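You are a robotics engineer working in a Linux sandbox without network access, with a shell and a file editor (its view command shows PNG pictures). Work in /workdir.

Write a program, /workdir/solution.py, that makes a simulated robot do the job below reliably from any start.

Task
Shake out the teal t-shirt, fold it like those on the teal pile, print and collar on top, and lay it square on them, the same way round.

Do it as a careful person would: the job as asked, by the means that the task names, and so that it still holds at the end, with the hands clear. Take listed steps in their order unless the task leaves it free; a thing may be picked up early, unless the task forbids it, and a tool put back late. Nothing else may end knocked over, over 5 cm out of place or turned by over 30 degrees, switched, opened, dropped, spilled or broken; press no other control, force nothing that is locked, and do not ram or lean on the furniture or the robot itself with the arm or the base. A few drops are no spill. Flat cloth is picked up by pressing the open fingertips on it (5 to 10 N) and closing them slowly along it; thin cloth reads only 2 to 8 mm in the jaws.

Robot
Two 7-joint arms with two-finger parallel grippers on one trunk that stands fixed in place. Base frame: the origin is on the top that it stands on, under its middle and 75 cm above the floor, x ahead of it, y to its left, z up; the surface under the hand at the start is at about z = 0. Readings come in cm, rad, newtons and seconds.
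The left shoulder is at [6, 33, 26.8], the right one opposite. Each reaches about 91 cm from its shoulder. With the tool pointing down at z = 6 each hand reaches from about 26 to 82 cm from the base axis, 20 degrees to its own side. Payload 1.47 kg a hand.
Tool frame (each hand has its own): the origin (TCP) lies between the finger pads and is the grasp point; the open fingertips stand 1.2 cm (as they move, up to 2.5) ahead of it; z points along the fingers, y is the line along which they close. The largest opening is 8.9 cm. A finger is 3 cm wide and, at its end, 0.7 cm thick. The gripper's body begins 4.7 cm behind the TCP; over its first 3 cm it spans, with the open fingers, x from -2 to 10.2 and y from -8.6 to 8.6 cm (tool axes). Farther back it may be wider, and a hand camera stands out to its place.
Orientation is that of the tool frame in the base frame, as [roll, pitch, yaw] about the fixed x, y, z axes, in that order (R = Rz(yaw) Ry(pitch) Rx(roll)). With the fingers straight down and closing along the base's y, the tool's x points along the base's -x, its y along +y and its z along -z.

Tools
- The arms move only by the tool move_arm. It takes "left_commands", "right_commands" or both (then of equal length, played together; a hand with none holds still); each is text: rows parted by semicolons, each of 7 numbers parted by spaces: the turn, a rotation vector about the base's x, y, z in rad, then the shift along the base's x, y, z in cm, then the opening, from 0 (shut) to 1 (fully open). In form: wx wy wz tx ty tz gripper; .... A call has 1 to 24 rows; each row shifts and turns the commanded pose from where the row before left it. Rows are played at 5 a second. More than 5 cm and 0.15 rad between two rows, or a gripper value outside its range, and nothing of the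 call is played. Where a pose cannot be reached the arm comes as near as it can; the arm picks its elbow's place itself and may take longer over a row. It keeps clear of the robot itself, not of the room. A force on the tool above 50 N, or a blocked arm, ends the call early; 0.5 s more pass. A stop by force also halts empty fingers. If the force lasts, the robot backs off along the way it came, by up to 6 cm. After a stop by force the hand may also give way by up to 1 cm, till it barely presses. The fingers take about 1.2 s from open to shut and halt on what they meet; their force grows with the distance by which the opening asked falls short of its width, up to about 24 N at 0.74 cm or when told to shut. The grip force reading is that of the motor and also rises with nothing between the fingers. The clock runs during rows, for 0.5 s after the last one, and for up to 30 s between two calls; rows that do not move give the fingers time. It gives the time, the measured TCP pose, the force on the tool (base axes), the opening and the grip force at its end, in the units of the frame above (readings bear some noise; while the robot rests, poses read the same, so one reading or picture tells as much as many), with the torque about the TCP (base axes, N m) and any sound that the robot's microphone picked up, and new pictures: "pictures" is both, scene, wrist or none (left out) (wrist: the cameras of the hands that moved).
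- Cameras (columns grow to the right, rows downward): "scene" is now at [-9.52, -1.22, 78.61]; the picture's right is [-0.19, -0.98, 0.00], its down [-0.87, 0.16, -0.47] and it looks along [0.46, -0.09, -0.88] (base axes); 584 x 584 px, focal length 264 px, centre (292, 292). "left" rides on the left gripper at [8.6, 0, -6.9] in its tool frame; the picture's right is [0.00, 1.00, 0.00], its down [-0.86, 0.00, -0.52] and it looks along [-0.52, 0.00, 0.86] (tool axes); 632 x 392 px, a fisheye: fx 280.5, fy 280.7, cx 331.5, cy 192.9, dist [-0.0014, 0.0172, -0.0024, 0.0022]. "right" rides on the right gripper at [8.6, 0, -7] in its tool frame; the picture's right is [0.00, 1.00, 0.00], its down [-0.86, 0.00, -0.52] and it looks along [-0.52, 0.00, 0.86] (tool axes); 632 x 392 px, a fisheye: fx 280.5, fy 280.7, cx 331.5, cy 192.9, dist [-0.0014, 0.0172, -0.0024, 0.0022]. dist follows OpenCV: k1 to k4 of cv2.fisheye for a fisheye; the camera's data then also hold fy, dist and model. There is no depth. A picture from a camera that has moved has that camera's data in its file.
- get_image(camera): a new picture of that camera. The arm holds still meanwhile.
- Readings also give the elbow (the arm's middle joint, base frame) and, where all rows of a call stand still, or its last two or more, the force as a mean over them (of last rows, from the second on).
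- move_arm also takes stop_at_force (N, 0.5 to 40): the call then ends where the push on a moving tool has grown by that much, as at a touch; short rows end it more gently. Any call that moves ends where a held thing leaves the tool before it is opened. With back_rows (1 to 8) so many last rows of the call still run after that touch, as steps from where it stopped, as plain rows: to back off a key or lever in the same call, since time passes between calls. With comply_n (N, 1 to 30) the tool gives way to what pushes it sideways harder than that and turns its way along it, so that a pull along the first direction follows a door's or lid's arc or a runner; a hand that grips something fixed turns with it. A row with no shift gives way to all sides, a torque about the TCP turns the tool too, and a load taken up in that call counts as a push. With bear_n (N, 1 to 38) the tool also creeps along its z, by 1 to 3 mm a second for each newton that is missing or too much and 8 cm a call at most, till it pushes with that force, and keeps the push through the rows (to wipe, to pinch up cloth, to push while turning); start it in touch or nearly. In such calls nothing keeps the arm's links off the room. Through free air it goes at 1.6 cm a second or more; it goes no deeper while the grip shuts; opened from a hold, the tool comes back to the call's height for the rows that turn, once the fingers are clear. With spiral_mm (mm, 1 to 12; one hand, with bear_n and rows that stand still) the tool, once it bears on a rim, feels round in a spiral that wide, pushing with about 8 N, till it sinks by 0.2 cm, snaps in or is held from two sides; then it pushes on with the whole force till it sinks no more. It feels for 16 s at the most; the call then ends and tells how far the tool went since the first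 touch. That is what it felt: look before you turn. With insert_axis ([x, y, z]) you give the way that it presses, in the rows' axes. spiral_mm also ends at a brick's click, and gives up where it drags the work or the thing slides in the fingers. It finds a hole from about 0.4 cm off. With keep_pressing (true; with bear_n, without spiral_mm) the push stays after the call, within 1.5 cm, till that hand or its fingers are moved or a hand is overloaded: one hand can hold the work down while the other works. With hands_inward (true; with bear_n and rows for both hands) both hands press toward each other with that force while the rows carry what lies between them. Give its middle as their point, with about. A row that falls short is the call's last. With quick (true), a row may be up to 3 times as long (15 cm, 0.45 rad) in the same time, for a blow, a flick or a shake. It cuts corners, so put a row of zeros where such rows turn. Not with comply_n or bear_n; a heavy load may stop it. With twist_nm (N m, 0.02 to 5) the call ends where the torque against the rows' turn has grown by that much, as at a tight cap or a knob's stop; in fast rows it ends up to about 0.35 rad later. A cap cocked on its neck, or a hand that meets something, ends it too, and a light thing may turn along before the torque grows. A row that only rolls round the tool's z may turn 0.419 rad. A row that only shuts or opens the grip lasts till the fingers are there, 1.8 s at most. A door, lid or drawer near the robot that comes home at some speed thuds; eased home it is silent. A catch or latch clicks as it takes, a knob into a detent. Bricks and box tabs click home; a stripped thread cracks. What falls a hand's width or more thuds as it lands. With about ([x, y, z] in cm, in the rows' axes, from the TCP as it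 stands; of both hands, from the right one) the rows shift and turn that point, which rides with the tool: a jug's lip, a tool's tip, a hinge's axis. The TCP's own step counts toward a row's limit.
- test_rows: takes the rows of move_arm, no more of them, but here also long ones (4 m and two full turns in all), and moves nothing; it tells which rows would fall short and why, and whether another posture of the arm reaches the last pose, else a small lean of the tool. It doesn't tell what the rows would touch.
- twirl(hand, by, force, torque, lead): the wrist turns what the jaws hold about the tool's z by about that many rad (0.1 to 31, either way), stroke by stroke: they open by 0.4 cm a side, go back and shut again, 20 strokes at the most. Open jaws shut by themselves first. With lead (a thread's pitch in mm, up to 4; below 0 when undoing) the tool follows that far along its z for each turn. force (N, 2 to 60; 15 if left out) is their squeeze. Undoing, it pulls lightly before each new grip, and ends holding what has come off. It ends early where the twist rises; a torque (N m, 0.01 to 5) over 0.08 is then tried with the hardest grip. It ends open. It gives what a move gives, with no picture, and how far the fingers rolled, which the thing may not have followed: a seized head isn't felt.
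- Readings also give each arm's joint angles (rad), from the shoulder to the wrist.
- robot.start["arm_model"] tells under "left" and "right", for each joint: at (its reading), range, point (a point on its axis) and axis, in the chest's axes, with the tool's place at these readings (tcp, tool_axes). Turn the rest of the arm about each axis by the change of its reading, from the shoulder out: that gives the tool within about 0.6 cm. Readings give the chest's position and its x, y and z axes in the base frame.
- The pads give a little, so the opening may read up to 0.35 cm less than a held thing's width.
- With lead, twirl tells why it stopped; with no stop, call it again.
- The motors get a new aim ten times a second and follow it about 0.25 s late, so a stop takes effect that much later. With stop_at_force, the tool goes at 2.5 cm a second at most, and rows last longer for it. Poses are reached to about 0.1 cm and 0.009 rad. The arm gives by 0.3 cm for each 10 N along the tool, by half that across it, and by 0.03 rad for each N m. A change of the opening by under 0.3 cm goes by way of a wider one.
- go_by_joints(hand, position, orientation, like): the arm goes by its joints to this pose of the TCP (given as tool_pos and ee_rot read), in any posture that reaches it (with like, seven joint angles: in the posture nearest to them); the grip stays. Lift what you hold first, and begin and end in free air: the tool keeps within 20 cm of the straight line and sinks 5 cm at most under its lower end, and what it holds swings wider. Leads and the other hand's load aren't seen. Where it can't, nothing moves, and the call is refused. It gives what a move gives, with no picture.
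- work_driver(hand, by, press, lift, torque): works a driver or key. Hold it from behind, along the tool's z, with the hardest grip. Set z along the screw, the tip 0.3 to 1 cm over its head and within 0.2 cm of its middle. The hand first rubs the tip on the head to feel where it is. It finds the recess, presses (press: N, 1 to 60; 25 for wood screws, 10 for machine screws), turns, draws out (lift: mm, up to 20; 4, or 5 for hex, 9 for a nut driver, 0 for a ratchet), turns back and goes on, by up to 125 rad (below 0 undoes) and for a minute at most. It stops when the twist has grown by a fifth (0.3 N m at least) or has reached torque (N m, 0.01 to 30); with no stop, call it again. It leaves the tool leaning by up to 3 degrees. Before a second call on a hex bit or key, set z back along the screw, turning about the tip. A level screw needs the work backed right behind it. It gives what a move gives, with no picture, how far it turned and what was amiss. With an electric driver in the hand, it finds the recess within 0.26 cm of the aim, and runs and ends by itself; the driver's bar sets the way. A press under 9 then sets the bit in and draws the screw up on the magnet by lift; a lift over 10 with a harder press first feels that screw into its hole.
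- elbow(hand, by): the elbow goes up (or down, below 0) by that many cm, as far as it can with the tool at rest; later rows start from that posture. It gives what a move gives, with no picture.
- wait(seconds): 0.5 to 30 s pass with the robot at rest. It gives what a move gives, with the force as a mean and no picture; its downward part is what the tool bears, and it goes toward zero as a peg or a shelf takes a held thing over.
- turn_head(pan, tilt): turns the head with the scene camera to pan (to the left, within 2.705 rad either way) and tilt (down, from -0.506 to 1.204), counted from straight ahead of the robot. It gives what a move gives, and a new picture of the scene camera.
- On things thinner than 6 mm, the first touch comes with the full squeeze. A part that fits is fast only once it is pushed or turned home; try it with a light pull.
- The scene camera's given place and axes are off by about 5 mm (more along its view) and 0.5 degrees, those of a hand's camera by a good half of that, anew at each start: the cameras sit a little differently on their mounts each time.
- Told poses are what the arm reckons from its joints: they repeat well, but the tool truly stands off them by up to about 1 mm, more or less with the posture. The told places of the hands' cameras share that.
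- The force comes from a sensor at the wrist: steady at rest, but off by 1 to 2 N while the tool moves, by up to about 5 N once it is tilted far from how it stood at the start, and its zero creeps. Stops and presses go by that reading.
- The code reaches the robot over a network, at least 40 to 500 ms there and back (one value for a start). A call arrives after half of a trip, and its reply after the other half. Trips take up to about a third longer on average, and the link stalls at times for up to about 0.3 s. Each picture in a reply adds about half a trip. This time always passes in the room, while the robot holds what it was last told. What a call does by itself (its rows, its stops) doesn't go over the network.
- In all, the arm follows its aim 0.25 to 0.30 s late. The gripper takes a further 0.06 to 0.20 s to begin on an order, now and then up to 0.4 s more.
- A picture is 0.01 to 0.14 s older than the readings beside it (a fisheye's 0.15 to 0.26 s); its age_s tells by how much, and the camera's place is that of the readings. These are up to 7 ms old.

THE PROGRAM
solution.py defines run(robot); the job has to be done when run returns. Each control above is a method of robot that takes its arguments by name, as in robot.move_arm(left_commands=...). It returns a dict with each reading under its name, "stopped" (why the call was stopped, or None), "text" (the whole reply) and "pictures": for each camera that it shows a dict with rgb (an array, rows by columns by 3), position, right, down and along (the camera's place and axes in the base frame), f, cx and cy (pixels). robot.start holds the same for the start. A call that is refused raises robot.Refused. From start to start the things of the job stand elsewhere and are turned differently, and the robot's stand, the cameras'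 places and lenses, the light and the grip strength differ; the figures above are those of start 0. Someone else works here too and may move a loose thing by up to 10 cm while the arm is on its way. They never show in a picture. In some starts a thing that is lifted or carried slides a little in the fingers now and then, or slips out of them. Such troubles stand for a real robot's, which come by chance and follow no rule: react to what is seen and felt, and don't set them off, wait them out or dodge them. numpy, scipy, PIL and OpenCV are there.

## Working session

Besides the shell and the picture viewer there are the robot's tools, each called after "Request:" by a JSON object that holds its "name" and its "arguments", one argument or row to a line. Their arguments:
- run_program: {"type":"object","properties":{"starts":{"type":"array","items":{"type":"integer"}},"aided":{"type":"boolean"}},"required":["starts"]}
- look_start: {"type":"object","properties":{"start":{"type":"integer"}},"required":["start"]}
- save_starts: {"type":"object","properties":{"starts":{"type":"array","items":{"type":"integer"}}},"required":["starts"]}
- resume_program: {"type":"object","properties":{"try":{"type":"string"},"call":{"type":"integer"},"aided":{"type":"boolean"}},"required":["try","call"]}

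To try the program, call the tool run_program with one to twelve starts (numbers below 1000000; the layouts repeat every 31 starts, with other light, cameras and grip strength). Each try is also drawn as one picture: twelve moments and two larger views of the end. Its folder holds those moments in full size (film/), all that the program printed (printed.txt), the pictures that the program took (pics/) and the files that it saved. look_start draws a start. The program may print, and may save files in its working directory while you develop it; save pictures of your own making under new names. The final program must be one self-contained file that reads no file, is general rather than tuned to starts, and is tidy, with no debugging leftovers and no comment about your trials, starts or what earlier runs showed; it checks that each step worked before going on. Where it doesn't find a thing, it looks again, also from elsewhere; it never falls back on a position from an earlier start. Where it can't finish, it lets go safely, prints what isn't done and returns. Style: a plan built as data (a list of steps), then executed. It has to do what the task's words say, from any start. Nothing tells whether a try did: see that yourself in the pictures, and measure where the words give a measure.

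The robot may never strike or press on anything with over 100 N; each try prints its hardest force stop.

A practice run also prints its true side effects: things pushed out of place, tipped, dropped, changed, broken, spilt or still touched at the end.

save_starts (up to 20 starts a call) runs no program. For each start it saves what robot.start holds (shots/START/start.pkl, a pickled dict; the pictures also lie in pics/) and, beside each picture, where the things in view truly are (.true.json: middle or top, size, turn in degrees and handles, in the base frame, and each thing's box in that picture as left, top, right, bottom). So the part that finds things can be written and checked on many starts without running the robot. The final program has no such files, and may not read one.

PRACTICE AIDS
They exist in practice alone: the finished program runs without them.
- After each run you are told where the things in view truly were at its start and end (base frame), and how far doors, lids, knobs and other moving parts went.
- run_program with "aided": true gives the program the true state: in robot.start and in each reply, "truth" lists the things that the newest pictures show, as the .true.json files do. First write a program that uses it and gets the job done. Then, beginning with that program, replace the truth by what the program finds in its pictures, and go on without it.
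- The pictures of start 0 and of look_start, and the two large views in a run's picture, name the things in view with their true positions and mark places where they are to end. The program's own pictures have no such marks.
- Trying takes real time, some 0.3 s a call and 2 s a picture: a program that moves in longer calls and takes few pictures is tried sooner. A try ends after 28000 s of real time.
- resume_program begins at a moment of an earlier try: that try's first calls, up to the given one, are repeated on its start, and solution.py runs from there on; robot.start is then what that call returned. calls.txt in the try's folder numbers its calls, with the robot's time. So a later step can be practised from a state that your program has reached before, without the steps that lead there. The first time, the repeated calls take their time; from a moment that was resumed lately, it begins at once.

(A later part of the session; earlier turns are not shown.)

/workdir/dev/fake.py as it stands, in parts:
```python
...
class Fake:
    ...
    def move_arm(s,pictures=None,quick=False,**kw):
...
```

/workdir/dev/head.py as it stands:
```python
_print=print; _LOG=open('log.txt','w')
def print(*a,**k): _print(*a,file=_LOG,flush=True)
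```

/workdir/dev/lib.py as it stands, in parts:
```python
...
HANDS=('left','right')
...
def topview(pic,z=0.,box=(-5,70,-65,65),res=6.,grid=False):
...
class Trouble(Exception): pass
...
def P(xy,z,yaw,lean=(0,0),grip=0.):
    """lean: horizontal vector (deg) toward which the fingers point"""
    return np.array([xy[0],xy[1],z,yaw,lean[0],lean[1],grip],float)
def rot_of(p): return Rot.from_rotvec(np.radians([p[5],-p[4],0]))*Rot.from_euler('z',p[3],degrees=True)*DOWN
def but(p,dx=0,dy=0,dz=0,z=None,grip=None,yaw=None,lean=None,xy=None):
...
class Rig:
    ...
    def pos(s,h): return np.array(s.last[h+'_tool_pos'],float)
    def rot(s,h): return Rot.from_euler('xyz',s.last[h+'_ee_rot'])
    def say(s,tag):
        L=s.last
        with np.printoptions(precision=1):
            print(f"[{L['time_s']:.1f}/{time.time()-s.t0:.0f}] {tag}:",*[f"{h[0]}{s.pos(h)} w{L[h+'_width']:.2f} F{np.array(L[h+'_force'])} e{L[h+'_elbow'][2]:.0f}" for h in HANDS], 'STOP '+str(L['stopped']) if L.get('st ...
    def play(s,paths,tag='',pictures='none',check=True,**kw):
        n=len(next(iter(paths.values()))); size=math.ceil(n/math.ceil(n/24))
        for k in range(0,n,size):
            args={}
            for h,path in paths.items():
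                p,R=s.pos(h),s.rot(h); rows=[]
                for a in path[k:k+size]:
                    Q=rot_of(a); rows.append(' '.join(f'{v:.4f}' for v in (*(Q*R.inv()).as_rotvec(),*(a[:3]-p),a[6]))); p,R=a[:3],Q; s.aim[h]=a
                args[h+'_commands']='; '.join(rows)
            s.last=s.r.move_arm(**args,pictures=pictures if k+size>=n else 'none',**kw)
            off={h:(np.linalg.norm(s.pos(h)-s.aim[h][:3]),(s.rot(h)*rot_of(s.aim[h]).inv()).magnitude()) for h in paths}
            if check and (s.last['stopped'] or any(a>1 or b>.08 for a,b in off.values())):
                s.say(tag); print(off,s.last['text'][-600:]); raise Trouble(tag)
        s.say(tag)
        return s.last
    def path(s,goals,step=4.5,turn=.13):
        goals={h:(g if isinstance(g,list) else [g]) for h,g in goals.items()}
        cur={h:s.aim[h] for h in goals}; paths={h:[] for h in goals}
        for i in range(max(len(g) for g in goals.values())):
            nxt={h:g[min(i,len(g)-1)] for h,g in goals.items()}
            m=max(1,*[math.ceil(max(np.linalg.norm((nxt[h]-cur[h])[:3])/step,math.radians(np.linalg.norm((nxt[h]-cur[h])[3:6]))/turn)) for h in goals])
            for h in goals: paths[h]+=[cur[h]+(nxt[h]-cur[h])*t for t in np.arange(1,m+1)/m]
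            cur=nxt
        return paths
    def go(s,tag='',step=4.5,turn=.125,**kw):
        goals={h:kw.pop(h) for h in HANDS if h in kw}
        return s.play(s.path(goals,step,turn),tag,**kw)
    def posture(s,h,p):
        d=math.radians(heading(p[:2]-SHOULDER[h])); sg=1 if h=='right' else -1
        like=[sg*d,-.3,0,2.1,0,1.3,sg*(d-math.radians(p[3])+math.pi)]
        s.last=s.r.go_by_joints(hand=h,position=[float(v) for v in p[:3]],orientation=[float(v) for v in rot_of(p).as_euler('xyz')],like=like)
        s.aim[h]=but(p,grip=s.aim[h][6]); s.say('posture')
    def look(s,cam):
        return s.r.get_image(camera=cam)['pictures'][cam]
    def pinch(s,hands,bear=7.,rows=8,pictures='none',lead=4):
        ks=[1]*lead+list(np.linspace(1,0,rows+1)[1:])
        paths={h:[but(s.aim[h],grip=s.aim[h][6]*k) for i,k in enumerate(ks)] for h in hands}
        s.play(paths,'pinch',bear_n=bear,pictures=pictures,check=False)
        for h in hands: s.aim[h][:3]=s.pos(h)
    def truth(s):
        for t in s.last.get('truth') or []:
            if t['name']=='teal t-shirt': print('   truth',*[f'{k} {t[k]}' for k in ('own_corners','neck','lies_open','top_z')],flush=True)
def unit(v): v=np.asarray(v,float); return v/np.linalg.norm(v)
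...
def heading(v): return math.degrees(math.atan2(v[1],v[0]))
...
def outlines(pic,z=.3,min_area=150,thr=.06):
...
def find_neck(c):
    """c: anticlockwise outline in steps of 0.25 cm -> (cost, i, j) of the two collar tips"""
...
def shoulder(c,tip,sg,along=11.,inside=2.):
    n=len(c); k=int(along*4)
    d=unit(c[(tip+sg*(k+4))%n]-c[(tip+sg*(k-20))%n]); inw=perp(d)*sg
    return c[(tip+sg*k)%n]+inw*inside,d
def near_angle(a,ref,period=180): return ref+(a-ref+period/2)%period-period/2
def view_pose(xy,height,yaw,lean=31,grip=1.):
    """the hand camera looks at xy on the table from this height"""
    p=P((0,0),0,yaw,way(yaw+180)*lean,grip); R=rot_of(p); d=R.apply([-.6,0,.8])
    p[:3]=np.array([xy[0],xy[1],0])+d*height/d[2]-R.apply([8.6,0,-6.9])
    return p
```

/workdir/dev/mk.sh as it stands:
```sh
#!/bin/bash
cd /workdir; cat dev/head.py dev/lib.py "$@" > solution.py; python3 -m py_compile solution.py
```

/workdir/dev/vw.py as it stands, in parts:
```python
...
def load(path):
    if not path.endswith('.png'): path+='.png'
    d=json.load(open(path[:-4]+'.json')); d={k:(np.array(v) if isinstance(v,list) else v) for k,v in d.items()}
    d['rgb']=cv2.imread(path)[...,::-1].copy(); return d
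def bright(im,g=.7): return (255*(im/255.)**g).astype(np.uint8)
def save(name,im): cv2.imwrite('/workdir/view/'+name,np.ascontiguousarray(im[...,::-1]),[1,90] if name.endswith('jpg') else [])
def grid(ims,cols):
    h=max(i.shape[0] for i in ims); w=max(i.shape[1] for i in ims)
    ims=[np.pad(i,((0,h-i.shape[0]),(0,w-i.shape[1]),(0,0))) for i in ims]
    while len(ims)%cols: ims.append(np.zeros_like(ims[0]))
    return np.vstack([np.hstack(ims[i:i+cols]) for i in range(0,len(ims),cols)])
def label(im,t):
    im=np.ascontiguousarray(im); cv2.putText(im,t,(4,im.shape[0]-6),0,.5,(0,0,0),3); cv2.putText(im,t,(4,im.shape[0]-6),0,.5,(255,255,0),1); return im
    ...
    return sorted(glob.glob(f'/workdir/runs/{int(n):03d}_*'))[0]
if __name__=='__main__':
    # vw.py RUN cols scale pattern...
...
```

View /workdir/view/v.jpg

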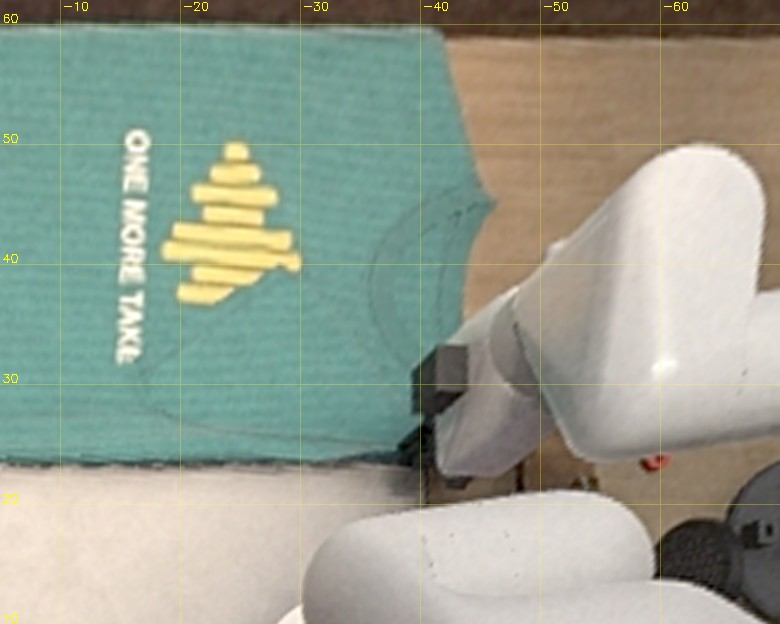

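View /workdir/runs/008_start0/film.png

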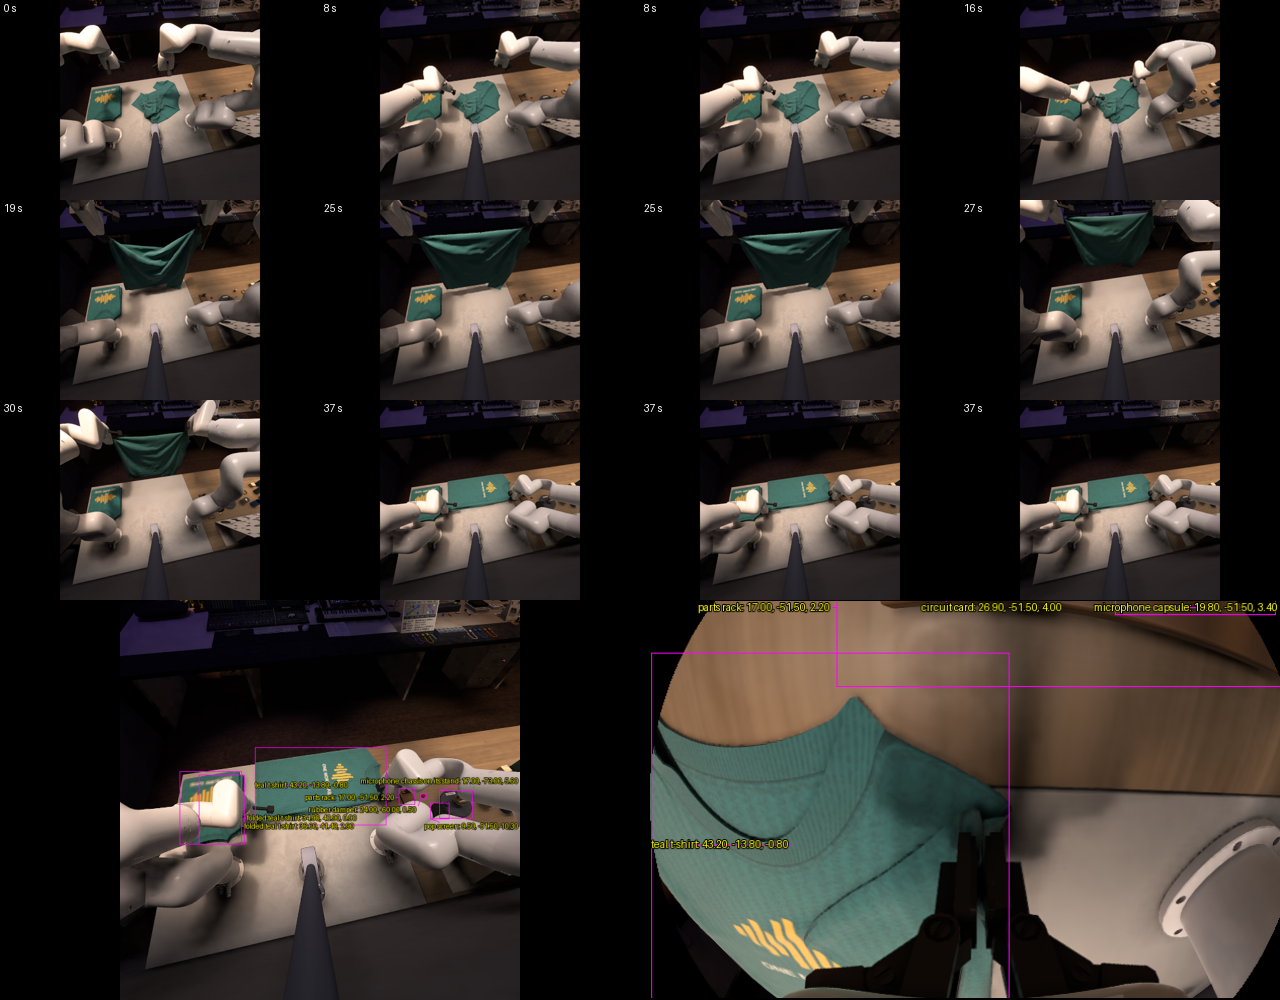

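```bash
cd /workdir; python3 - <<'E'
s=open('dev/lib.py').read()
old=s[s.index("    def play(s,paths"):s.index("    def path(s,goals")]
new='''    def play(s,paths,tag='',pictures='none',check=True,**kw):
        n=len(next(iter(paths.values()))); size=math.ceil(n/math.ceil(n/23)); lim=3 if kw.get('quick') else 1
        for k in range(0,n,size):
            for attempt in range(3):
                args={}
                half=any(np.linalg.norm(p[k][:3]-s.pos(h))>4.9*lim or (rot_of(p[k])*s.rot(h).inv()).magnitude()>.147*lim for h,p in paths.items())
                for h,path in paths.items():
                    p,R=s.pos(h),s.rot(h); rows=[]
                    for a in path[k:k+size]:
                        Q=rot_of(a); rows.append(np.r_[(Q*R.inv()).as_rotvec(),a[:3]-p,a[6]]); p,R=a[:3],Q; s.aim[h]=a
                    if half: rows[0][:6]/=2; rows.insert(0,rows[0])
                    args[h+'_commands']='; '.join(' '.join(f'{v:.4f}' for v in r) for r in rows)
                s.last=s.r.move_arm(**args,pictures=pictures if k+size>=n else 'none',**kw)
                break
            off={h:(np.linalg.norm(s.pos(h)-s.aim[h][:3]),(s.rot(h)*rot_of(s.aim[h]).inv()).magnitude()) for h in paths}
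            if check and (s.last['stopped'] or any(a>1.5 or b>.1 for a,b in off.values())):
                s.say(tag); print(off,s.last['text'][-600:]); raise Trouble(tag)
        s.say(tag)
        return s.last
'''
s=s.replace(old,new)
s=s.replace("""e{L[h+'_elbow'][2]:.0f}" for""","""e{np.round(L[h+'_elbow']).astype(int)} q4 {L[h+'_joint angles'][3]:.2f} q7 {L[h+'_joint angles'][6]:.1f}" for""")
open('dev/lib.py','w').write(s)
E
cat > dev/e5.py <<'E'
def neck_in(pic):
    c=min(outlines(pic)[:2],key=lambda c:c[:,1].mean()); b=find_neck(c); print('neck',[round(float(x[0]),1) for x in b[:3]],c[b[0][1]],c[b[0][2]]); return c,b[0][1],b[0][2]
def run(robot):
    g=Rig(robot); fake=not hasattr(robot,'elbow')
    import json
    T=robot.start['truth'] if not fake else json.load(open('/workdir/shots/0/pics/000_scene.true.json'))['things']
    sh=[t for t in T if t['name']=='teal t-shirt'][0]; yp=max(t['centre'][1] for t in T if t['name'].startswith('folded'))
    N=np.array(sh['neck'][:2]); H=np.array(sh['own_corners'][1][:2])
    g.posture('left',view_pose(H,24,150,10))
    g.posture('right',view_pose(N+[10,3],33,150,10))
    pic=g.look('right'); g.look('left')
    c,i,j=neck_in(pic if not fake else robot.start['pictures']['scene'])
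    p,d=shoulder(c,j,1,12.,2.2); print(p,d)
    a=P(p,3.4,near_angle(heading(d)+90,90),grip=.45)
    u=unit(H-N); b=P(H-u*3.5,3.4,near_angle(heading(u),90),grip=.45)
    g.go('above',right=[but(a,z=10),a],left=[but(b,z=10),b],pictures='wrist')
    g.pinch(HANDS,rows=1,lead=3)
    yc=yp-50
    def pair(x,z,w,lean=0,grip=0):
        return P((x,yc+w/2),z,90,(lean,0),grip),P((x,yc-w/2),z,90,(lean,0),grip)
    def both(tag,pts,**kw):
        Q=[pair(*a) for a in pts]
        g.go(tag,left=[a[0] for a in Q],right=[a[1] for a in Q],**kw); g.truth()
    w=58
    both('lift',[(40,30,46),(46,53,53,20),(68,52,w,45)])
    Q=[pair(x,z,w,45) for x,z in [(68,40),(68,40),(68,52),(68,52)]*2+[(68,40)]]
    g.play({'left':[a[0] for a in Q],'right':[a[1] for a in Q]},'shake',quick=True,pictures='scene'); g.truth()
    both('drag',[(66,14,w,10),(48,7,w,-15),(30,6,w,-35)])
    both('drag',[(24,5,w,-38)],pictures='scene')
    both('open',[(24,5,w,-38,.45)])
    g.go('up',left=[pair(28,11,w,-38,.45)[0],view_pose((50,yc+w/2-3),30,90,10,.45)],right=[pair(28,11,w,-38,.45)[1],view_pose((46,yc-w/2),30,90,10,.45)],pictures='both'); g.truth()
    if fake: p=np.array([53,yc-w/2])
    else:
        c,i,j=neck_in(g.last['pictures']['right'])
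        p,d=shoulder(c,j,1,7.8,3.)
    a=P(p,3.4,90,grip=.45); b=P((56.3,yc+w/2-1),3.4,90,grip=.45)
    w=np.linalg.norm((a-b)[:2])+.5; print('pinch B',a,b,w)
    g.go('above',right=[but(a,z=10),a],left=[but(b,z=10),b],pictures='wrist')
    g.pinch(HANDS,rows=1,lead=3,pictures='wrist')
    both('liftB',[(50,20,w-1),(50,54,w,25)],pictures='both')
    both('layA',[(52,51,w,20),(27,28.5,w,0)],pictures='both',step=3)
    both('layB',[(42,17,w,-20),(55,4.5,w,-35)],pictures='both',step=3)
    both('open',[(55,4.5,w,-35,.3)])
    g.go('up',left=[pair(58,9,w,-35,.3)[0],view_pose((42,yc+w/2-10),35,90,10,.3)],right=[pair(58,9,w,-35,.3)[1],view_pose((42,yc-w/2+10),35,90,10,.3)],pictures='both'); g.truth()
E
dev/mk.sh dev/e5.py; cd /tmp; python3 /workdir/dev/fake.py 0; cat log.txt
```

```text
[3.0/0] posture: l[35.8 15.9 15.7] w8.87 F[0. 0. 0.] e[-1 37 55] q4 2.75 q7 -0.0 r[ 36.6 -14.   30.5] w8.87 F[0. 0. 0.] e[  3 -41  55] q4 2.21 q7 -2.4 
[6.0/0] posture: l[35.8 15.9 15.7] w8.87 F[0. 0. 0.] e[-1 37 55] q4 2.75 q7 -0.0 r[ 44.  -28.2  24.7] w8.87 F[0. 0. 0.] e[ -1 -34  56] q4 2.42 q7 0.8 
neck [3.4, 11.0, 11.6] [ 18.1 -24.8] [ 32.81 -29.57]
[ 44.47 -26.05] [1.   0.07]
[9.2/0] above: l[31.2 14.8  3.4] w3.99 F[0. 0. 0.] e[ 8 31 56] q4 2.82 q7 -1.1 r[ 44.5 -26.1   3.4] w3.99 F[0. 0. 0.] e[ 15 -31  55] q4 2.54 q7 1.7 
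[10.8/0] pinch: l[31.2 14.8  3.4] w0.43 F[0. 0. 0.] e[ 8 31 56] q4 2.82 q7 -1.1 r[ 44.5 -26.1   3.4] w0.43 F[0. 0. 0.] e[ 15 -31  55] q4 2.54 q7 1.7 
[15.2/0] lift: l[68.  20.4 52. ] w0.43 F[0. 0. 0.] e[12 31 56] q4 1.50 q7 -1.2 r[ 68.  -37.6  52. ] w0.43 F[0. 0. 0.] e[ 11 -33  56] q4 1.57 q7 1.4 
[17.8/0] shake: l[68.  20.4 40. ] w0.43 F[0. 0. 0.] e[12 32 56] q4 1.87 q7 -1.1 r[ 68.  -37.6  40. ] w0.43 F[0. 0. 0.] e[ 10 -33  56] q4 1.93 q7 1.4 
[21.8/0] drag: l[30.  20.4  6. ] w0.43 F[0. 0. 0.] e[14 30 55] q4 2.44 q7 -1.4 r[ 30.  -37.6   6. ] w0.43 F[0. 0. 0.] e[ 14 -34  56] q4 2.51 q7 1.5 
[23.0/0] drag: l[24.  20.4  5. ] w0.43 F[0. 0. 0.] e[12 30 56] q4 2.61 q7 -1.4 r[ 24.  -37.6   5. ] w0.43 F[0. 0. 0.] e[ 11 -34  56] q4 2.68 q7 1.5 
[24.0/0] open: l[24.  20.4  5. ] w3.99 F[0. 0. 0.] e[12 30 56] q4 2.61 q7 -1.4 r[ 24.  -37.6   5. ] w3.99 F[0. 0. 0.] e[ 11 -34  56] q4 2.68 q7 1.5 
[26.4/0] up: l[50.   9.5 21.7] w3.99 F[0. 0. 0.] e[12 30 56] q4 2.03 q7 -1.2 r[ 46.  -45.5  21.7] w3.99 F[0. 0. 0.] e[  6 -33  57] q4 2.29 q7 1.5 
pinch B [ 53.   -37.6    3.4   90.     0.     0.     0.45] [56.3  19.4   3.4  90.    0.    0.    0.45] 57.59544640336916
[28.4/0] above: l[56.3 19.4  3.4] w3.99 F[0. 0. 0.] e[23 28 51] q4 2.04 q7 -1.3 r[ 53.  -37.6   3.4] w3.99 F[0. 0. 0.] e[ 21 -34  53] q4 2.24 q7 1.5 
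[30.0/0] pinch: l[56.3 19.4  3.4] w0.43 F[0. 0. 0.] e[23 28 51] q4 2.04 q7 -1.3 r[ 53.  -37.6   3.4] w0.43 F[0. 0. 0.] e[ 21 -34  53] q4 2.24 q7 1.5 
[33.2/1] liftB: l[50.  20.2 54. ] w0.43 F[0. 0. 0.] e[ 4 34 57] q4 1.53 q7 -1.2 r[ 50.  -37.4  54. ] w0.43 F[0. 0. 0.] e[  2 -33  56] q4 1.60 q7 1.4 
[36.8/1] layA: l[27.  20.2 28.5] w0.43 F[0. 0. 0.] e[-10  42  50] q4 2.54 q7 -1.0 r[ 27.  -37.4  28.5] w0.43 F[0. 0. 0.] e[-15 -29  48] q4 2.60 q7 1.4 
[40.4/1] layB: l[55.  20.2  4.5] w0.43 F[0. 0. 0.] e[31 28 42] q4 1.32 q7 -1.4 r[ 55.  -37.4   4.5] w0.43 F[0. 0. 0.] e[ 31 -35  43] q4 1.39 q7 1.5 
[41.4/1] open: l[55.  20.2  4.5] w2.66 F[0. 0. 0.] e[31 28 42] q4 1.32 q7 -1.4 r[ 55.  -37.4   4.5] w2.66 F[0. 0. 0.] e[ 31 -35  43] q4 1.39 q7 1.5 
[44.0/1] up: l[42.  -0.3 26.7] w2.66 F[0. 0. 0.] e[ 9 30 56] q4 2.01 q7 -0.9 r[ 42.  -37.9  26.7] w2.66 F[0. 0. 0.] e[  0 -33  56] q4 2.32 q7 1.6 
```

```bash
cd /workdir; sed -i 's/(27,28.5,w,0)/(28,28.3,w,-28)/; s/(42,17,w,-20)/(42,17,w,-30)/' dev/e5.py; dev/mk.sh dev/e5.py; cd /tmp; python3 /workdir/dev/fake.py 0; grep -A1 lay log.txt
```

```text
[36.8/1] layA: l[28.  20.2 28.3] w0.43 F[0. 0. 0.] e[ 0 35 56] q4 2.24 q7 -1.2 r[ 28.  -37.4  28.3] w0.43 F[0. 0. 0.] e[ -2 -32  55] q4 2.29 q7 1.4 
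[40.2/1] layB: l[55.  20.2  4.5] w0.43 F[0. 0. 0.] e[31 28 42] q4 1.32 q7 -1.4 r[ 55.  -37.4   4.5] w0.43 F[0. 0. 0.] e[ 31 -35  43] q4 1.39 q7 1.5 
[41.2/1] open: l[55.  20.2  4.5] w2.66 F[0. 0. 0.] e[31 28 42] q4 1.32 q7 -1.4 r[ 55.  -37.4   4.5] w2.66 F[0. 0. 0.] e[ 31 -35  43] q4 1.39 q7 1.5 
```

Request:
{"name": "run_program", "arguments": {
  "starts": [0,3,9,13],
  "aided": true
}}

```text
start 0: the program ran to its end; ended at 58 s after 19 calls; force stops 0; side effects: none; picture: runs/009_start0/film.png
truly, at the start (base frame, cm): teal t-shirt middle [28.2, -5.0, 2.1], its own corners (two of the hem, then the upper outer ends) [[20.6, -2.0, 0.2], [31.6, 18.3, 0.2], [49.4, -16.7, 1.8], [11.9, 2.9, 0.3]], the middle of its top edge [25.8, -26.5, 0.2], 40% lying open; folded teal t-shirt middle [36.6, 41.4, 2.9], turned 91.0 degrees; folded teal t-shirt middle [34.9, 40.9, 0.9], turned 89.0 degrees
truly, at the end (base frame, cm): teal t-shirt middle [42.5, -13.4, 0.8], its own corners (two of the hem, then the upper outer ends) [[49.7, 24.2, 0.2], [43.7, 21.4, 0.2], [48.8, -31.2, 0.1], [33.2, -29.9, 0.6]], the middle of its top edge [42.2, -43.9, 0.2], 46% lying open; circuit card middle [26.9, -51.5, 4.0], turned 90.0 degrees; microphone capsule middle [19.8, -51.5, 3.4], turned 90.0 degrees; pop screen middle [9.5, -51.5, 10.3], turned 90.0 degrees; rubber damper middle [24.0, -60.0, 0.5], turned 90.0 degrees; parts rack middle [17.0, -51.5, 2.2], turned 90.0 degrees

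start 3: the program ran to its end; ended at 62 s after 19 calls; force stops 0; side effects: none; picture: runs/009_start3/film.png
truly, at the start (base frame, cm): teal t-shirt middle [31.1, -9.8, 2.1], its own corners (two of the hem, then the upper outer ends) [[24.2, -5.3, 0.2], [39.1, 12.3, 0.2], [49.5, -25.6, 1.8], [16.7, 1.2, 0.3]], the middle of its top edge [24.4, -30.4, 0.2], 40% lying open; folded teal t-shirt middle [36.7, 36.4, 2.9], turned 91.0 degrees; folded teal t-shirt middle [34.9, 35.9, 0.9], turned 89.0 degrees; circuit card middle [26.9, -56.5, 4.0], turned 90.0 degrees
truly, at the end (base frame, cm): teal t-shirt middle [42.5, -18.4, 0.8], its own corners (two of the hem, then the upper outer ends) [[49.1, 19.2, 0.2], [43.5, 16.9, 0.2], [49.5, -36.0, 0.1], [33.0, -35.2, 0.8]], the middle of its top edge [42.2, -48.6, 0.2], 45% lying open; circuit card middle [26.9, -56.5, 4.0], turned 90.0 degrees; microphone capsule middle [19.8, -56.5, 3.4], turned 90.0 degrees; pop screen middle [9.5, -56.5, 10.3], turned 90.0 degrees; rubber damper middle [24.0, -65.0, 0.5], turned 90.0 degrees; parts rack middle [17.0, -56.5, 2.2], turned 90.0 degrees

start 9: the program ran to its end; ended at 57 s after 19 calls; force stops 0; side effects: none; picture: runs/009_start9/film.png
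truly, at the start (base frame, cm): teal t-shirt middle [30.5, -14.4, 2.1], its own corners (two of the hem, then the upper outer ends) [[22.6, -12.1, 0.2], [31.5, 9.1, 0.2], [52.8, -24.0, 1.8], [13.4, -8.1, 0.3]], the middle of its top edge [30.3, -36.1, 0.2], 40% lying open; folded teal t-shirt middle [36.6, 31.4, 2.9], turned 91.0 degrees; folded teal t-shirt middle [34.9, 30.9, 0.9], turned 89.0 degrees; circuit card middle [26.9, -61.5, 4.0], turned 90.0 degrees; microphone capsule middle [19.8, -61.5, 3.4], turned 90.0 degrees; parts rack middle [17.0, -61.5, 2.2], turned 90.0 degrees
truly, at the end (base frame, cm): teal t-shirt middle [42.2, -23.4, 0.8], its own corners (two of the hem, then the upper outer ends) [[50.1, 14.1, 0.2], [44.0, 11.2, 0.2], [49.1, -41.3, 0.1], [33.2, -39.5, 0.5]], the middle of its top edge [42.1, -53.4, 0.2], 46% lying open; circuit card middle [26.9, -61.5, 4.0], turned 90.0 degrees; microphone capsule middle [19.8, -61.5, 3.4], turned 90.0 degrees; pop screen middle [9.5, -61.5, 10.3], turned 90.0 degrees; rubber damper middle [24.0, -70.0, 0.5], turned 90.0 degrees; parts rack middle [17.0, -61.5, 2.2], turned 90.0 degrees

start 13: the program ran to its end; ended at 64 s after 19 calls; force stops 0; side effects: none; picture: runs/009_start13/film.png
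truly, at the start (base frame, cm): teal t-shirt middle [34.0, -0.6, 2.1], its own corners (two of the hem, then the upper outer ends) [[26.4, 2.7, 0.2], [38.3, 22.5, 0.2], [54.7, -13.2, 1.8], [18.0, 8.0, 0.3]], the middle of its top edge [30.7, -22.0, 0.2], 40% lying open; folded teal t-shirt middle [36.6, 41.4, 2.9], turned 91.0 degrees; folded teal t-shirt middle [34.9, 40.9, 0.9], turned 89.0 degrees
truly, at the end (base frame, cm): teal t-shirt middle [41.3, -15.3, 1.2], its own corners (two of the hem, then the upper outer ends) [[41.0, 20.0, 0.2], [43.6, 17.3, 0.2], [46.5, -27.7, 0.1], [36.1, -33.5, 0.5]], the middle of its top edge [41.9, -43.9, 0.2], 46% lying open; circuit card middle [26.9, -51.5, 4.0], turned 90.0 degrees; microphone capsule middle [19.8, -51.5, 3.4], turned 90.0 degrees; pop screen middle [9.5, -51.5, 10.3], turned 90.0 degrees; rubber damper middle [24.0, -60.0, 0.5], turned 90.0 degrees; parts rack middle [17.0, -51.5, 2.2], turned 90.0 degrees
```

```bash
cd /workdir; cat runs/009_start0/log.txt; cat runs/009_start0/calls.txt; ls runs/009_start0/pics | grep png | tr '\n' ' '; python3 - <<'E'
import sys; sys.path.insert(0,'/workdir/dev')
from vw import *
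ims=[]
for s in (0,3,9,13):
    fs=sorted(glob.glob(f'/workdir/runs/009_start{s}/pics/*scene.png'))
    p=load(fs[-1]); ims.append(label(bright(topview(p,.3,(10,66,-62,60),grid=True)),str(s)))
save('v.jpg',grid(ims,2))
E
```

```text
[3.5/4] posture: l[35.8 15.9 15.7] w8.88 F[-0.1 -0.2  0. ] e[-5 29 54] q4 2.73 q7 -0.4 r[ 36.6 -14.   30.5] w8.88 F[0.1 0.  0.1] e[  3 -41  55] q4 2.21 q7 -2.4 
[8.2/8] posture: l[35.9 15.9 15.7] w8.88 F[ 0.1 -0.2 -0.2] e[-5 29 54] q4 2.73 q7 -0.4 r[ 44.  -28.2  24.8] w8.88 F[0.2 0.  0.3] e[  0 -37  56] q4 2.42 q7 0.9 
neck [4.0, 9.0, 13.9] [ 17.88 -25.12] [ 32.36 -30.41]
[ 43.95 -26.72] [1.   0.07]
[12.4/26] above: l[31.1 14.9  3.4] w3.96 F[-0.1  0.  -0.1] e[ 7 30 56] q4 2.81 q7 -1.2 r[ 44.  -26.8   3.3] w4.00 F[-0.2  0.2  0.3] e[ 15 -31  55] q4 2.56 q7 1.6 
[15.2/67] pinch: l[31.3 14.6  2.7] w0.28 F[ 0.3 -0.7  5.1] e[ 8 30 56] q4 2.82 q7 -1.1 r[ 44.2 -26.7   2.8] w0.41 F[1.4 0.1 6.8] e[ 15 -31  55] q4 2.56 q7 1.6 
[20.4/160] lift: l[67.9 20.6 51.8] w0.24 F[ 0.2 -1.2 -0.3] e[13 32 56] q4 1.50 q7 -1.2 r[ 67.7 -37.6  51.6] w0.41 F[ 0.   0.7 -0.7] e[ 11 -33  56] q4 1.58 q7 1.4 
   truth own_corners [[64.7, 20.2, 6.7], [69.4, 23.6, 50.1], [72.3, -29.3, 35.7], [63.9, -33.0, -2.7]] neck [67.9, -42.8, 34.2] lies_open 0.16 top_z 50.8
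[23.2/201] shake: l[68.  20.3 39.9] w0.24 F[ 0.2 -1.1 -1.1] e[12 32 56] q4 1.88 q7 -1.1 r[ 68.  -37.6  39.9] w0.41 F[-0.2  0.4 -2. ] e[ 10 -33  56] q4 1.94 q7 1.4 
   truth own_corners [[67.0, 20.1, -5.5], [69.6, 23.3, 38.1], [73.0, -30.2, 23.3], [68.8, -33.8, -14.8]] neck [68.2, -42.6, 22.5] lies_open 0.12 top_z 39.1
[28.4/266] drag: l[30.  20.4  6. ] w0.20 F[ 0.3 -0.2 -0.6] e[15 32 55] q4 2.44 q7 -1.3 r[ 30.1 -37.6   6.2] w0.36 F[ 0.9  0.6 -0.1] e[ 13 -33  56] q4 2.50 q7 1.5 
   truth own_corners [[61.0, 21.7, -9.1], [28.0, 23.0, 4.8], [42.5, -29.1, 0.8], [61.7, -33.5, -18.6]] neck [41.9, -42.3, 0.2] lies_open 0.62 top_z 5.1
[29.8/288] drag: l[24.  20.4  5. ] w0.20 F[ 0.6 -0.2 -0.3] e[13 31 56] q4 2.61 q7 -1.3 r[ 24.  -37.6   4.9] w0.36 F[ 0.6  0.4 -0.2] e[ 11 -34  56] q4 2.68 q7 1.5 
   truth own_corners [[61.7, 21.8, -2.6], [21.9, 22.9, 3.9], [36.4, -29.1, 0.8], [62.2, -33.4, -12.3]] neck [35.7, -42.3, 0.2] lies_open 0.73 top_z 3.9
[31.5/310] open: l[24.  20.4  5. ] w4.00 F[-0.1 -0.1 -0.6] e[13 31 56] q4 2.61 q7 -1.3 r[ 24.  -37.6   5. ] w3.96 F[0.1 0.3 0.1] e[ 11 -34  56] q4 2.68 q7 1.5 
   truth own_corners [[61.6, 21.8, -2.6], [23.3, 23.2, 0.9], [36.4, -29.0, 0.9], [62.3, -33.4, -12.3]] neck [35.9, -42.4, 0.2] lies_open 0.75 top_z 2.9
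[33.9/336] up: l[50.1  9.5 21.8] w4.00 F[ 0.3 -0.2 -0.2] e[13 31 56] q4 2.02 q7 -1.2 r[ 46.  -45.5  21.8] w3.96 F[0.3 0.1 0. ] e[  6 -35  56] q4 2.28 q7 1.5 
   truth own_corners [[61.6, 21.8, -2.6], [22.6, 21.9, 1.0], [36.4, -29.0, 0.9], [62.3, -33.4, -12.3]] neck [35.9, -42.4, 0.2] lies_open 0.75 top_z 4.0
neck [2.1, 11.5, 12.7] [ 28.7  -44.04] [ 43.66 -44.86]
pinch B [ 50.02 -39.23   3.4   90.     0.     0.     0.45] [56.3  19.4   3.4  90.    0.    0.    0.45] 59.464867028043855
[36.6/346] above: l[56.2 19.4  3.2] w4.00 F[ 0.3 -0.1 -0.6] e[24 33 50] q4 2.04 q7 -1.1 r[ 50.  -39.3   3.3] w3.96 F[-0.2  0.2  0.4] e[ 19 -32  54] q4 2.34 q7 1.3 
[39.8/389] pinch: l[56.5 19.4  2.7] w0.36 F[-0.9 -0.5  8.2] e[25 33 50] q4 2.02 q7 -1.1 r[ 50.2 -39.2   2.7] w0.36 F[ 0.4 -0.2  4.7] e[ 20 -32  53] q4 2.34 q7 1.3 
[43.6/453] liftB: l[49.7 21.2 53.5] w0.36 F[ 0.2 -0.6 -0.3] e[ 3 30 56] q4 1.56 q7 -1.3 r[ 49.9 -38.4  53.6] w0.32 F[ 0.3  0.6 -0.6] e[  2 -35  56] q4 1.61 q7 1.5 
   truth own_corners [[52.4, 24.2, 46.8], [48.3, 21.1, 12.3], [49.5, -32.8, 4.1], [54.9, -30.1, 30.4]] neck [51.7, -43.5, 39.8] lies_open 0.13 top_z 52.6
[47.7/503] layA: l[28.  21.1 28.3] w0.36 F[ 0.2 -0.1 -0.7] e[-1 30 55] q4 2.24 q7 -1.4 r[ 27.9 -38.3  28.4] w0.32 F[ 0.2  0.9 -0.2] e[ -2 -36  55] q4 2.29 q7 1.5 
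   truth own_corners [[27.5, 24.0, 21.2], [41.3, 21.3, 0.2], [47.5, -31.0, 0.1], [30.3, -30.3, 4.8]] neck [28.2, -43.8, 15.1] lies_open 0.39 top_z 27.3
[51.7/562] layB: l[55.1 21.2  4.5] w0.36 F[-0.2  0.1 -0.4] e[32 32 42] q4 1.33 q7 -1.3 r[ 55.  -38.3   4.5] w0.32 F[-0.2  0.5 -0.1] e[ 31 -32  43] q4 1.39 q7 1.4 
   truth own_corners [[50.0, 24.4, 0.2], [43.7, 21.4, 0.2], [48.9, -31.2, 0.1], [33.2, -29.9, 0.6]] neck [42.3, -43.8, 0.2] lies_open 0.45 top_z 3.7
[53.7/582] open: l[54.9 21.1  4.5] w2.67 F[-0.2  0.4 -0.4] e[32 32 42] q4 1.33 q7 -1.3 r[ 55.  -38.3   4.5] w2.60 F[0.1 0.4 0.1] e[ 31 -32  43] q4 1.37 q7 1.4 
   truth own_corners [[49.7, 24.2, 0.2], [43.7, 21.4, 0.2], [48.8, -31.2, 0.1], [33.2, -29.9, 0.6]] neck [42.3, -43.9, 0.2] lies_open 0.46 top_z 3.2
[57.1/596] up: l[42.1  0.8 26.8] w2.67 F[ 0.1 -0.1 -0.3] e[ 8 30 56] q4 2.02 q7 -1.0 r[ 42.  -38.8  26.7] w2.60 F[0.3 0.3 0.2] e[  0 -36  56] q4 2.32 q7 1.7 
   truth own_corners [[49.7, 24.2, 0.2], [43.7, 21.4, 0.2], [48.8, -31.2, 0.1], [33.2, -29.9, 0.6]] neck [42.2, -43.9, 0.2] lies_open 0.46 top_z 3.1
1 3.5 s go_by_joints
2 8.2 s go_by_joints
3 8.5 s get_image
4 8.9 s get_image
5 12.4 s move_arm
6 15.2 s move_arm
7 20.4 s move_arm
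8 23.2 s move_arm
9 28.4 s move_arm
10 29.8 s move_arm
11 31.5 s move_arm
12 33.9 s move_arm
13 36.6 s move_arm
14 39.8 s move_arm
15 43.6 s move_arm
16 47.7 s move_arm
17 51.7 s move_arm
18 53.7 s move_arm
19 57.1 s move_arm
000_left.png 000_right.png 000_scene.png 004_right.png 005_left.png 006_left.png 006_right.png 011_scene.png 014_scene.png 016_left.png 016_right.png 016_scene.png 017_left.png 017_right.png 018_left.png 018_right.png 020_left.png 020_right.png 020_scene.png 021_left.png 021_right.png 021_scene.png 022_left.png 022_right.png 022_scene.png 024_left.png 024_right.png 024_scene.png 
```

View /workdir/view/v.jpg

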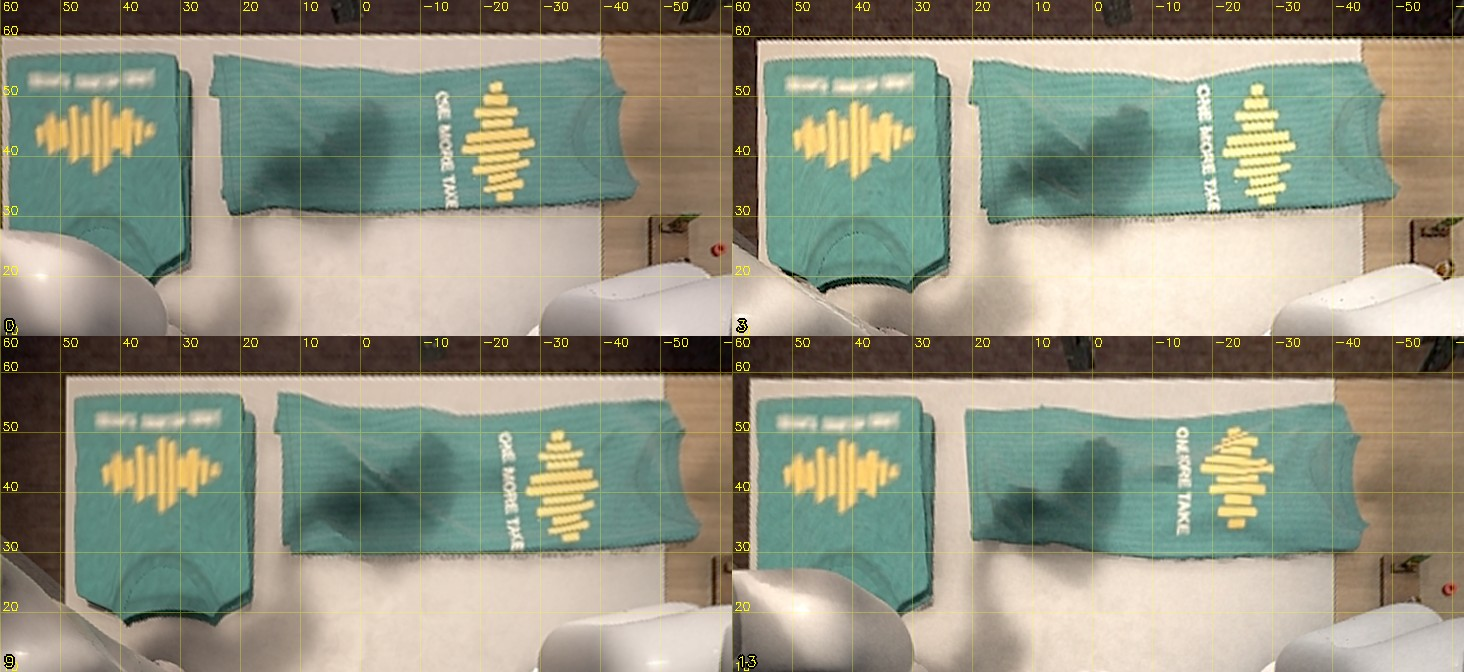

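```bash
cd /workdir; grep -v truth runs/009_start13/log.txt | cut -c1-200 | tail -12;  grep truth runs/009_start13/log.txt | tail -8; python3 - <<'E'
import sys; sys.path.insert(0,'/workdir/dev')
from vw import *
ims=[]
for s in (0,13):
    d=f'/workdir/runs/009_start{s}/pics/'
    ims.append(label(bright(topview(load(d+'016_scene'),.3,(10,66,-62,43),grid=True)),f'{s} flat'))
for n in ('016_left','016_right'):
  for s in (0,13):
    d=f'/workdir/runs/009_start{s}/pics/'
    ims.append(label(bright(load(d+n)['rgb']),f'{s} {n}'))
save('v.jpg',grid(ims,2))
ims=[]
for s in (0,13):
    d=f'/workdir/runs/009_start{s}/pics/'
    for n in ('020_scene','021_scene','022_scene'):
        ims.append(label(bright(load(d+n)['rgb'][40:440,60:520]),f'{s} {n}'))
save('v2.jpg',grid(ims,3))
E
```

```text
[32.5/300] drag: l[24.  20.4  5. ] w0.23 F[-1.1 -0.6  1.3] e[13 31 56] q4 2.61 q7 -1.3 r[ 24.1 -37.6   5. ] w0.43 F[-0.6  0.8  0.6] e[ 11 -34  56] q4 2.67 q7 1.5 
[34.2/320] open: l[24.1 20.4  5.1] w3.96 F[-1.3 -0.2  1.2] e[13 32 56] q4 2.61 q7 -1.3 r[ 24.  -37.7   5. ] w4.03 F[-0.7  0.4  1. ] e[ 11 -34  56] q4 2.68 q7 1.5 
[36.8/331] up: l[50.   9.4 21.7] w3.96 F[-0.4  0.1  0.7] e[13 31 56] q4 2.03 q7 -1.2 r[ 46.  -45.5  21.8] w4.03 F[-0.4 -0.3 -0.1] e[  5 -35  56] q4 2.28 q7 1.5 
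neck [1.7, 12.1, 13.5] [ 27.93 -44.34] [ 42.87 -46.03]
pinch B [ 49.62 -40.93   3.4   90.     0.     0.     0.45] [56.3  19.4   3.4  90.    0.    0.    0.45] 61.202225714212595
[39.4/339] above: l[56.3 19.4  3.4] w3.96 F[-0.6  0.3  0.1] e[24 34 50] q4 2.03 q7 -1.1 r[ 49.6 -41.    3.4] w4.03 F[0.2 0.1 0.1] e[ 19 -32  54] q4 2.35 q7 1.2 
[46.3/418] pinch: l[56.5 19.3  2.7] w0.29 F[-0.9 -0.7  6.3] e[25 34 50] q4 2.02 q7 -1.1 r[ 49.8 -41.    2.7] w0.40 F[-0.2  0.6  7.4] e[ 20 -32  53] q4 2.34 q7 1.2 
[50.1/474] liftB: l[49.8 22.1 53.5] w0.23 F[ 0.8 -0.5 -1.3] e[ 2 29 56] q4 1.57 q7 -1.4 r[ 49.8 -39.2  53.6] w0.40 F[ 0.8  0.1 -1.8] e[  2 -36  56] q4 1.60 q7 1.5 
[54.2/519] layA: l[28.  22.  28.3] w0.29 F[-1.1 -0.6  0.6] e[-2 29 55] q4 2.25 q7 -1.4 r[ 27.9 -39.2  28.3] w0.40 F[-0.7  0.7  0.2] e[ -3 -38  55] q4 2.29 q7 1.6 
[58.2/569] layB: l[55.1 22.   4.6] w0.29 F[-1.4 -0.4  1.2] e[32 34 41] q4 1.33 q7 -1.3 r[ 55.2 -39.1   4.6] w0.40 F[-0.8  1.1  0.8] e[ 31 -31  42] q4 1.36 q7 1.4 
[60.4/587] open: l[54.9 22.   4.4] w2.68 F[-1.3 -0.3  1.2] e[32 34 42] q4 1.34 q7 -1.3 r[ 54.9 -39.2   4.5] w2.68 F[-0.6  0.5  0.7] e[ 31 -31  42] q4 1.38 q7 1.3 
[63.8/598] up: l[42.1  1.7 26.8] w2.68 F[-0.5  0.   0.4] e[ 7 30 56] q4 2.05 q7 -1.0 r[ 42.  -39.8  26.7] w2.68 F[0. 0. 0.] e[ -1 -37  56] q4 2.32 q7 1.7 
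   truth own_corners [[61.3, 18.6, -7.4], [22.5, 23.2, 2.7], [37.1, -29.9, 0.6], [61.6, -36.6, -12.7]] neck [35.6, -43.2, 0.2] lies_open 0.74 top_z 4.1
   truth own_corners [[61.1, 18.6, -7.4], [21.5, 23.2, 0.4], [37.2, -29.8, 0.7], [61.9, -36.7, -12.7]] neck [35.7, -43.2, 0.2] lies_open 0.75 top_z 2.1
   truth own_corners [[61.1, 18.6, -7.4], [21.5, 23.2, 0.4], [37.2, -29.8, 0.7], [61.9, -36.7, -12.7]] neck [35.7, -43.2, 0.2] lies_open 0.75 top_z 2.1
   truth own_corners [[52.4, 20.0, 38.7], [52.0, 16.3, 17.0], [47.2, -30.2, 4.7], [56.3, -32.7, 30.1]] neck [50.9, -43.2, 39.2] lies_open 0.17 top_z 52.5
   truth own_corners [[30.1, 19.8, 14.0], [42.0, 17.4, 0.2], [44.4, -28.0, 0.1], [33.3, -33.7, 4.8]] neck [25.8, -44.1, 14.6] lies_open 0.39 top_z 27.4
   truth own_corners [[41.3, 20.0, 0.2], [43.6, 17.3, 0.2], [46.5, -27.7, 0.1], [36.1, -33.5, 0.5]] neck [42.2, -43.9, 0.2] lies_open 0.45 top_z 4.7
   truth own_corners [[41.0, 20.0, 0.2], [43.6, 17.3, 0.2], [46.5, -27.7, 0.1], [36.1, -33.5, 0.5]] neck [41.9, -43.9, 0.2] lies_open 0.45 top_z 4.7
   truth own_corners [[41.0, 20.0, 0.2], [43.6, 17.3, 0.2], [46.5, -27.7, 0.1], [36.1, -33.5, 0.5]] neck [41.9, -43.9, 0.2] lies_open 0.46 top_z 4.7Traceback (most recent call last):
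  File "<stdin>", line 6, in <module>
  File "/workdir/dev/vw.py", line 6, in load
    d=json.load(open(path[:-4]+'.json')); d={k:(np.array(v) if isinstance(v,list) else v) for k,v in d.items()}
                ~~~~^^^^^^^^^^^^^^^^^^^
FileNotFoundError: [Errno 2] No such file or directory: '/workdir/runs/009_start13/pics/016_scene.json'
```

View /workdir/view/v.jpg

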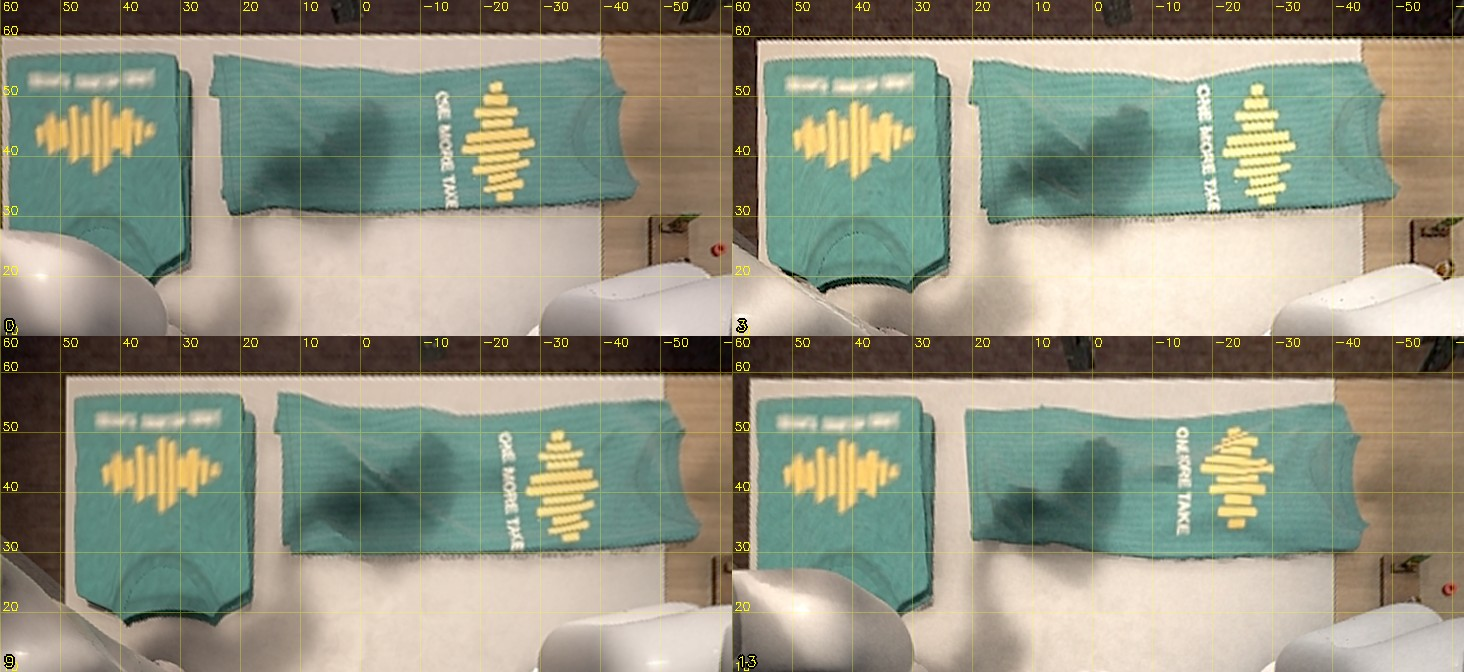

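View /workdir/view/v2.jpg

```text
The path /workdir/view/v2.jpg does not exist. Please provide a valid path.
```

```bash
cd /workdir; cat >> dev/vw.py <<'E'
def nth(run,s,cam,k):
    return load(sorted(glob.glob(f'/workdir/runs/{run:03d}_start{s}*/pics/*_{cam}.png'))[k])
E
python3 - <<'E'
s=open('/workdir/dev/vw.py').read()
a=s.index("if __name__"); b=s.index("def nth")
open('/workdir/dev/vw.py','w').write(s[:a]+s[b:]+s[a:b])
E
python3 - <<'E'
import sys; sys.path.insert(0,'/workdir/dev')
from vw import *
ims=[]
for s in (0,13):
    ims.append(label(bright(topview(nth(9,s,'scene',3),.3,(10,66,-62,43),grid=True)),f'{s} flat'))
for n in ('left','right'):
  for s in (0,13):
    ims.append(label(bright(nth(9,s,n,3)['rgb']),f'{s} {n}'))
save('v.jpg',grid(ims,2))
ims=[]
for s in (0,13):
    for n in (4,5,6):
        ims.append(label(bright(nth(9,s,'scene',n)['rgb'][20:420,60:520]),f'{s} {n}'))
save('v2.jpg',grid(ims,3))
E
```

```text
(no output)
```

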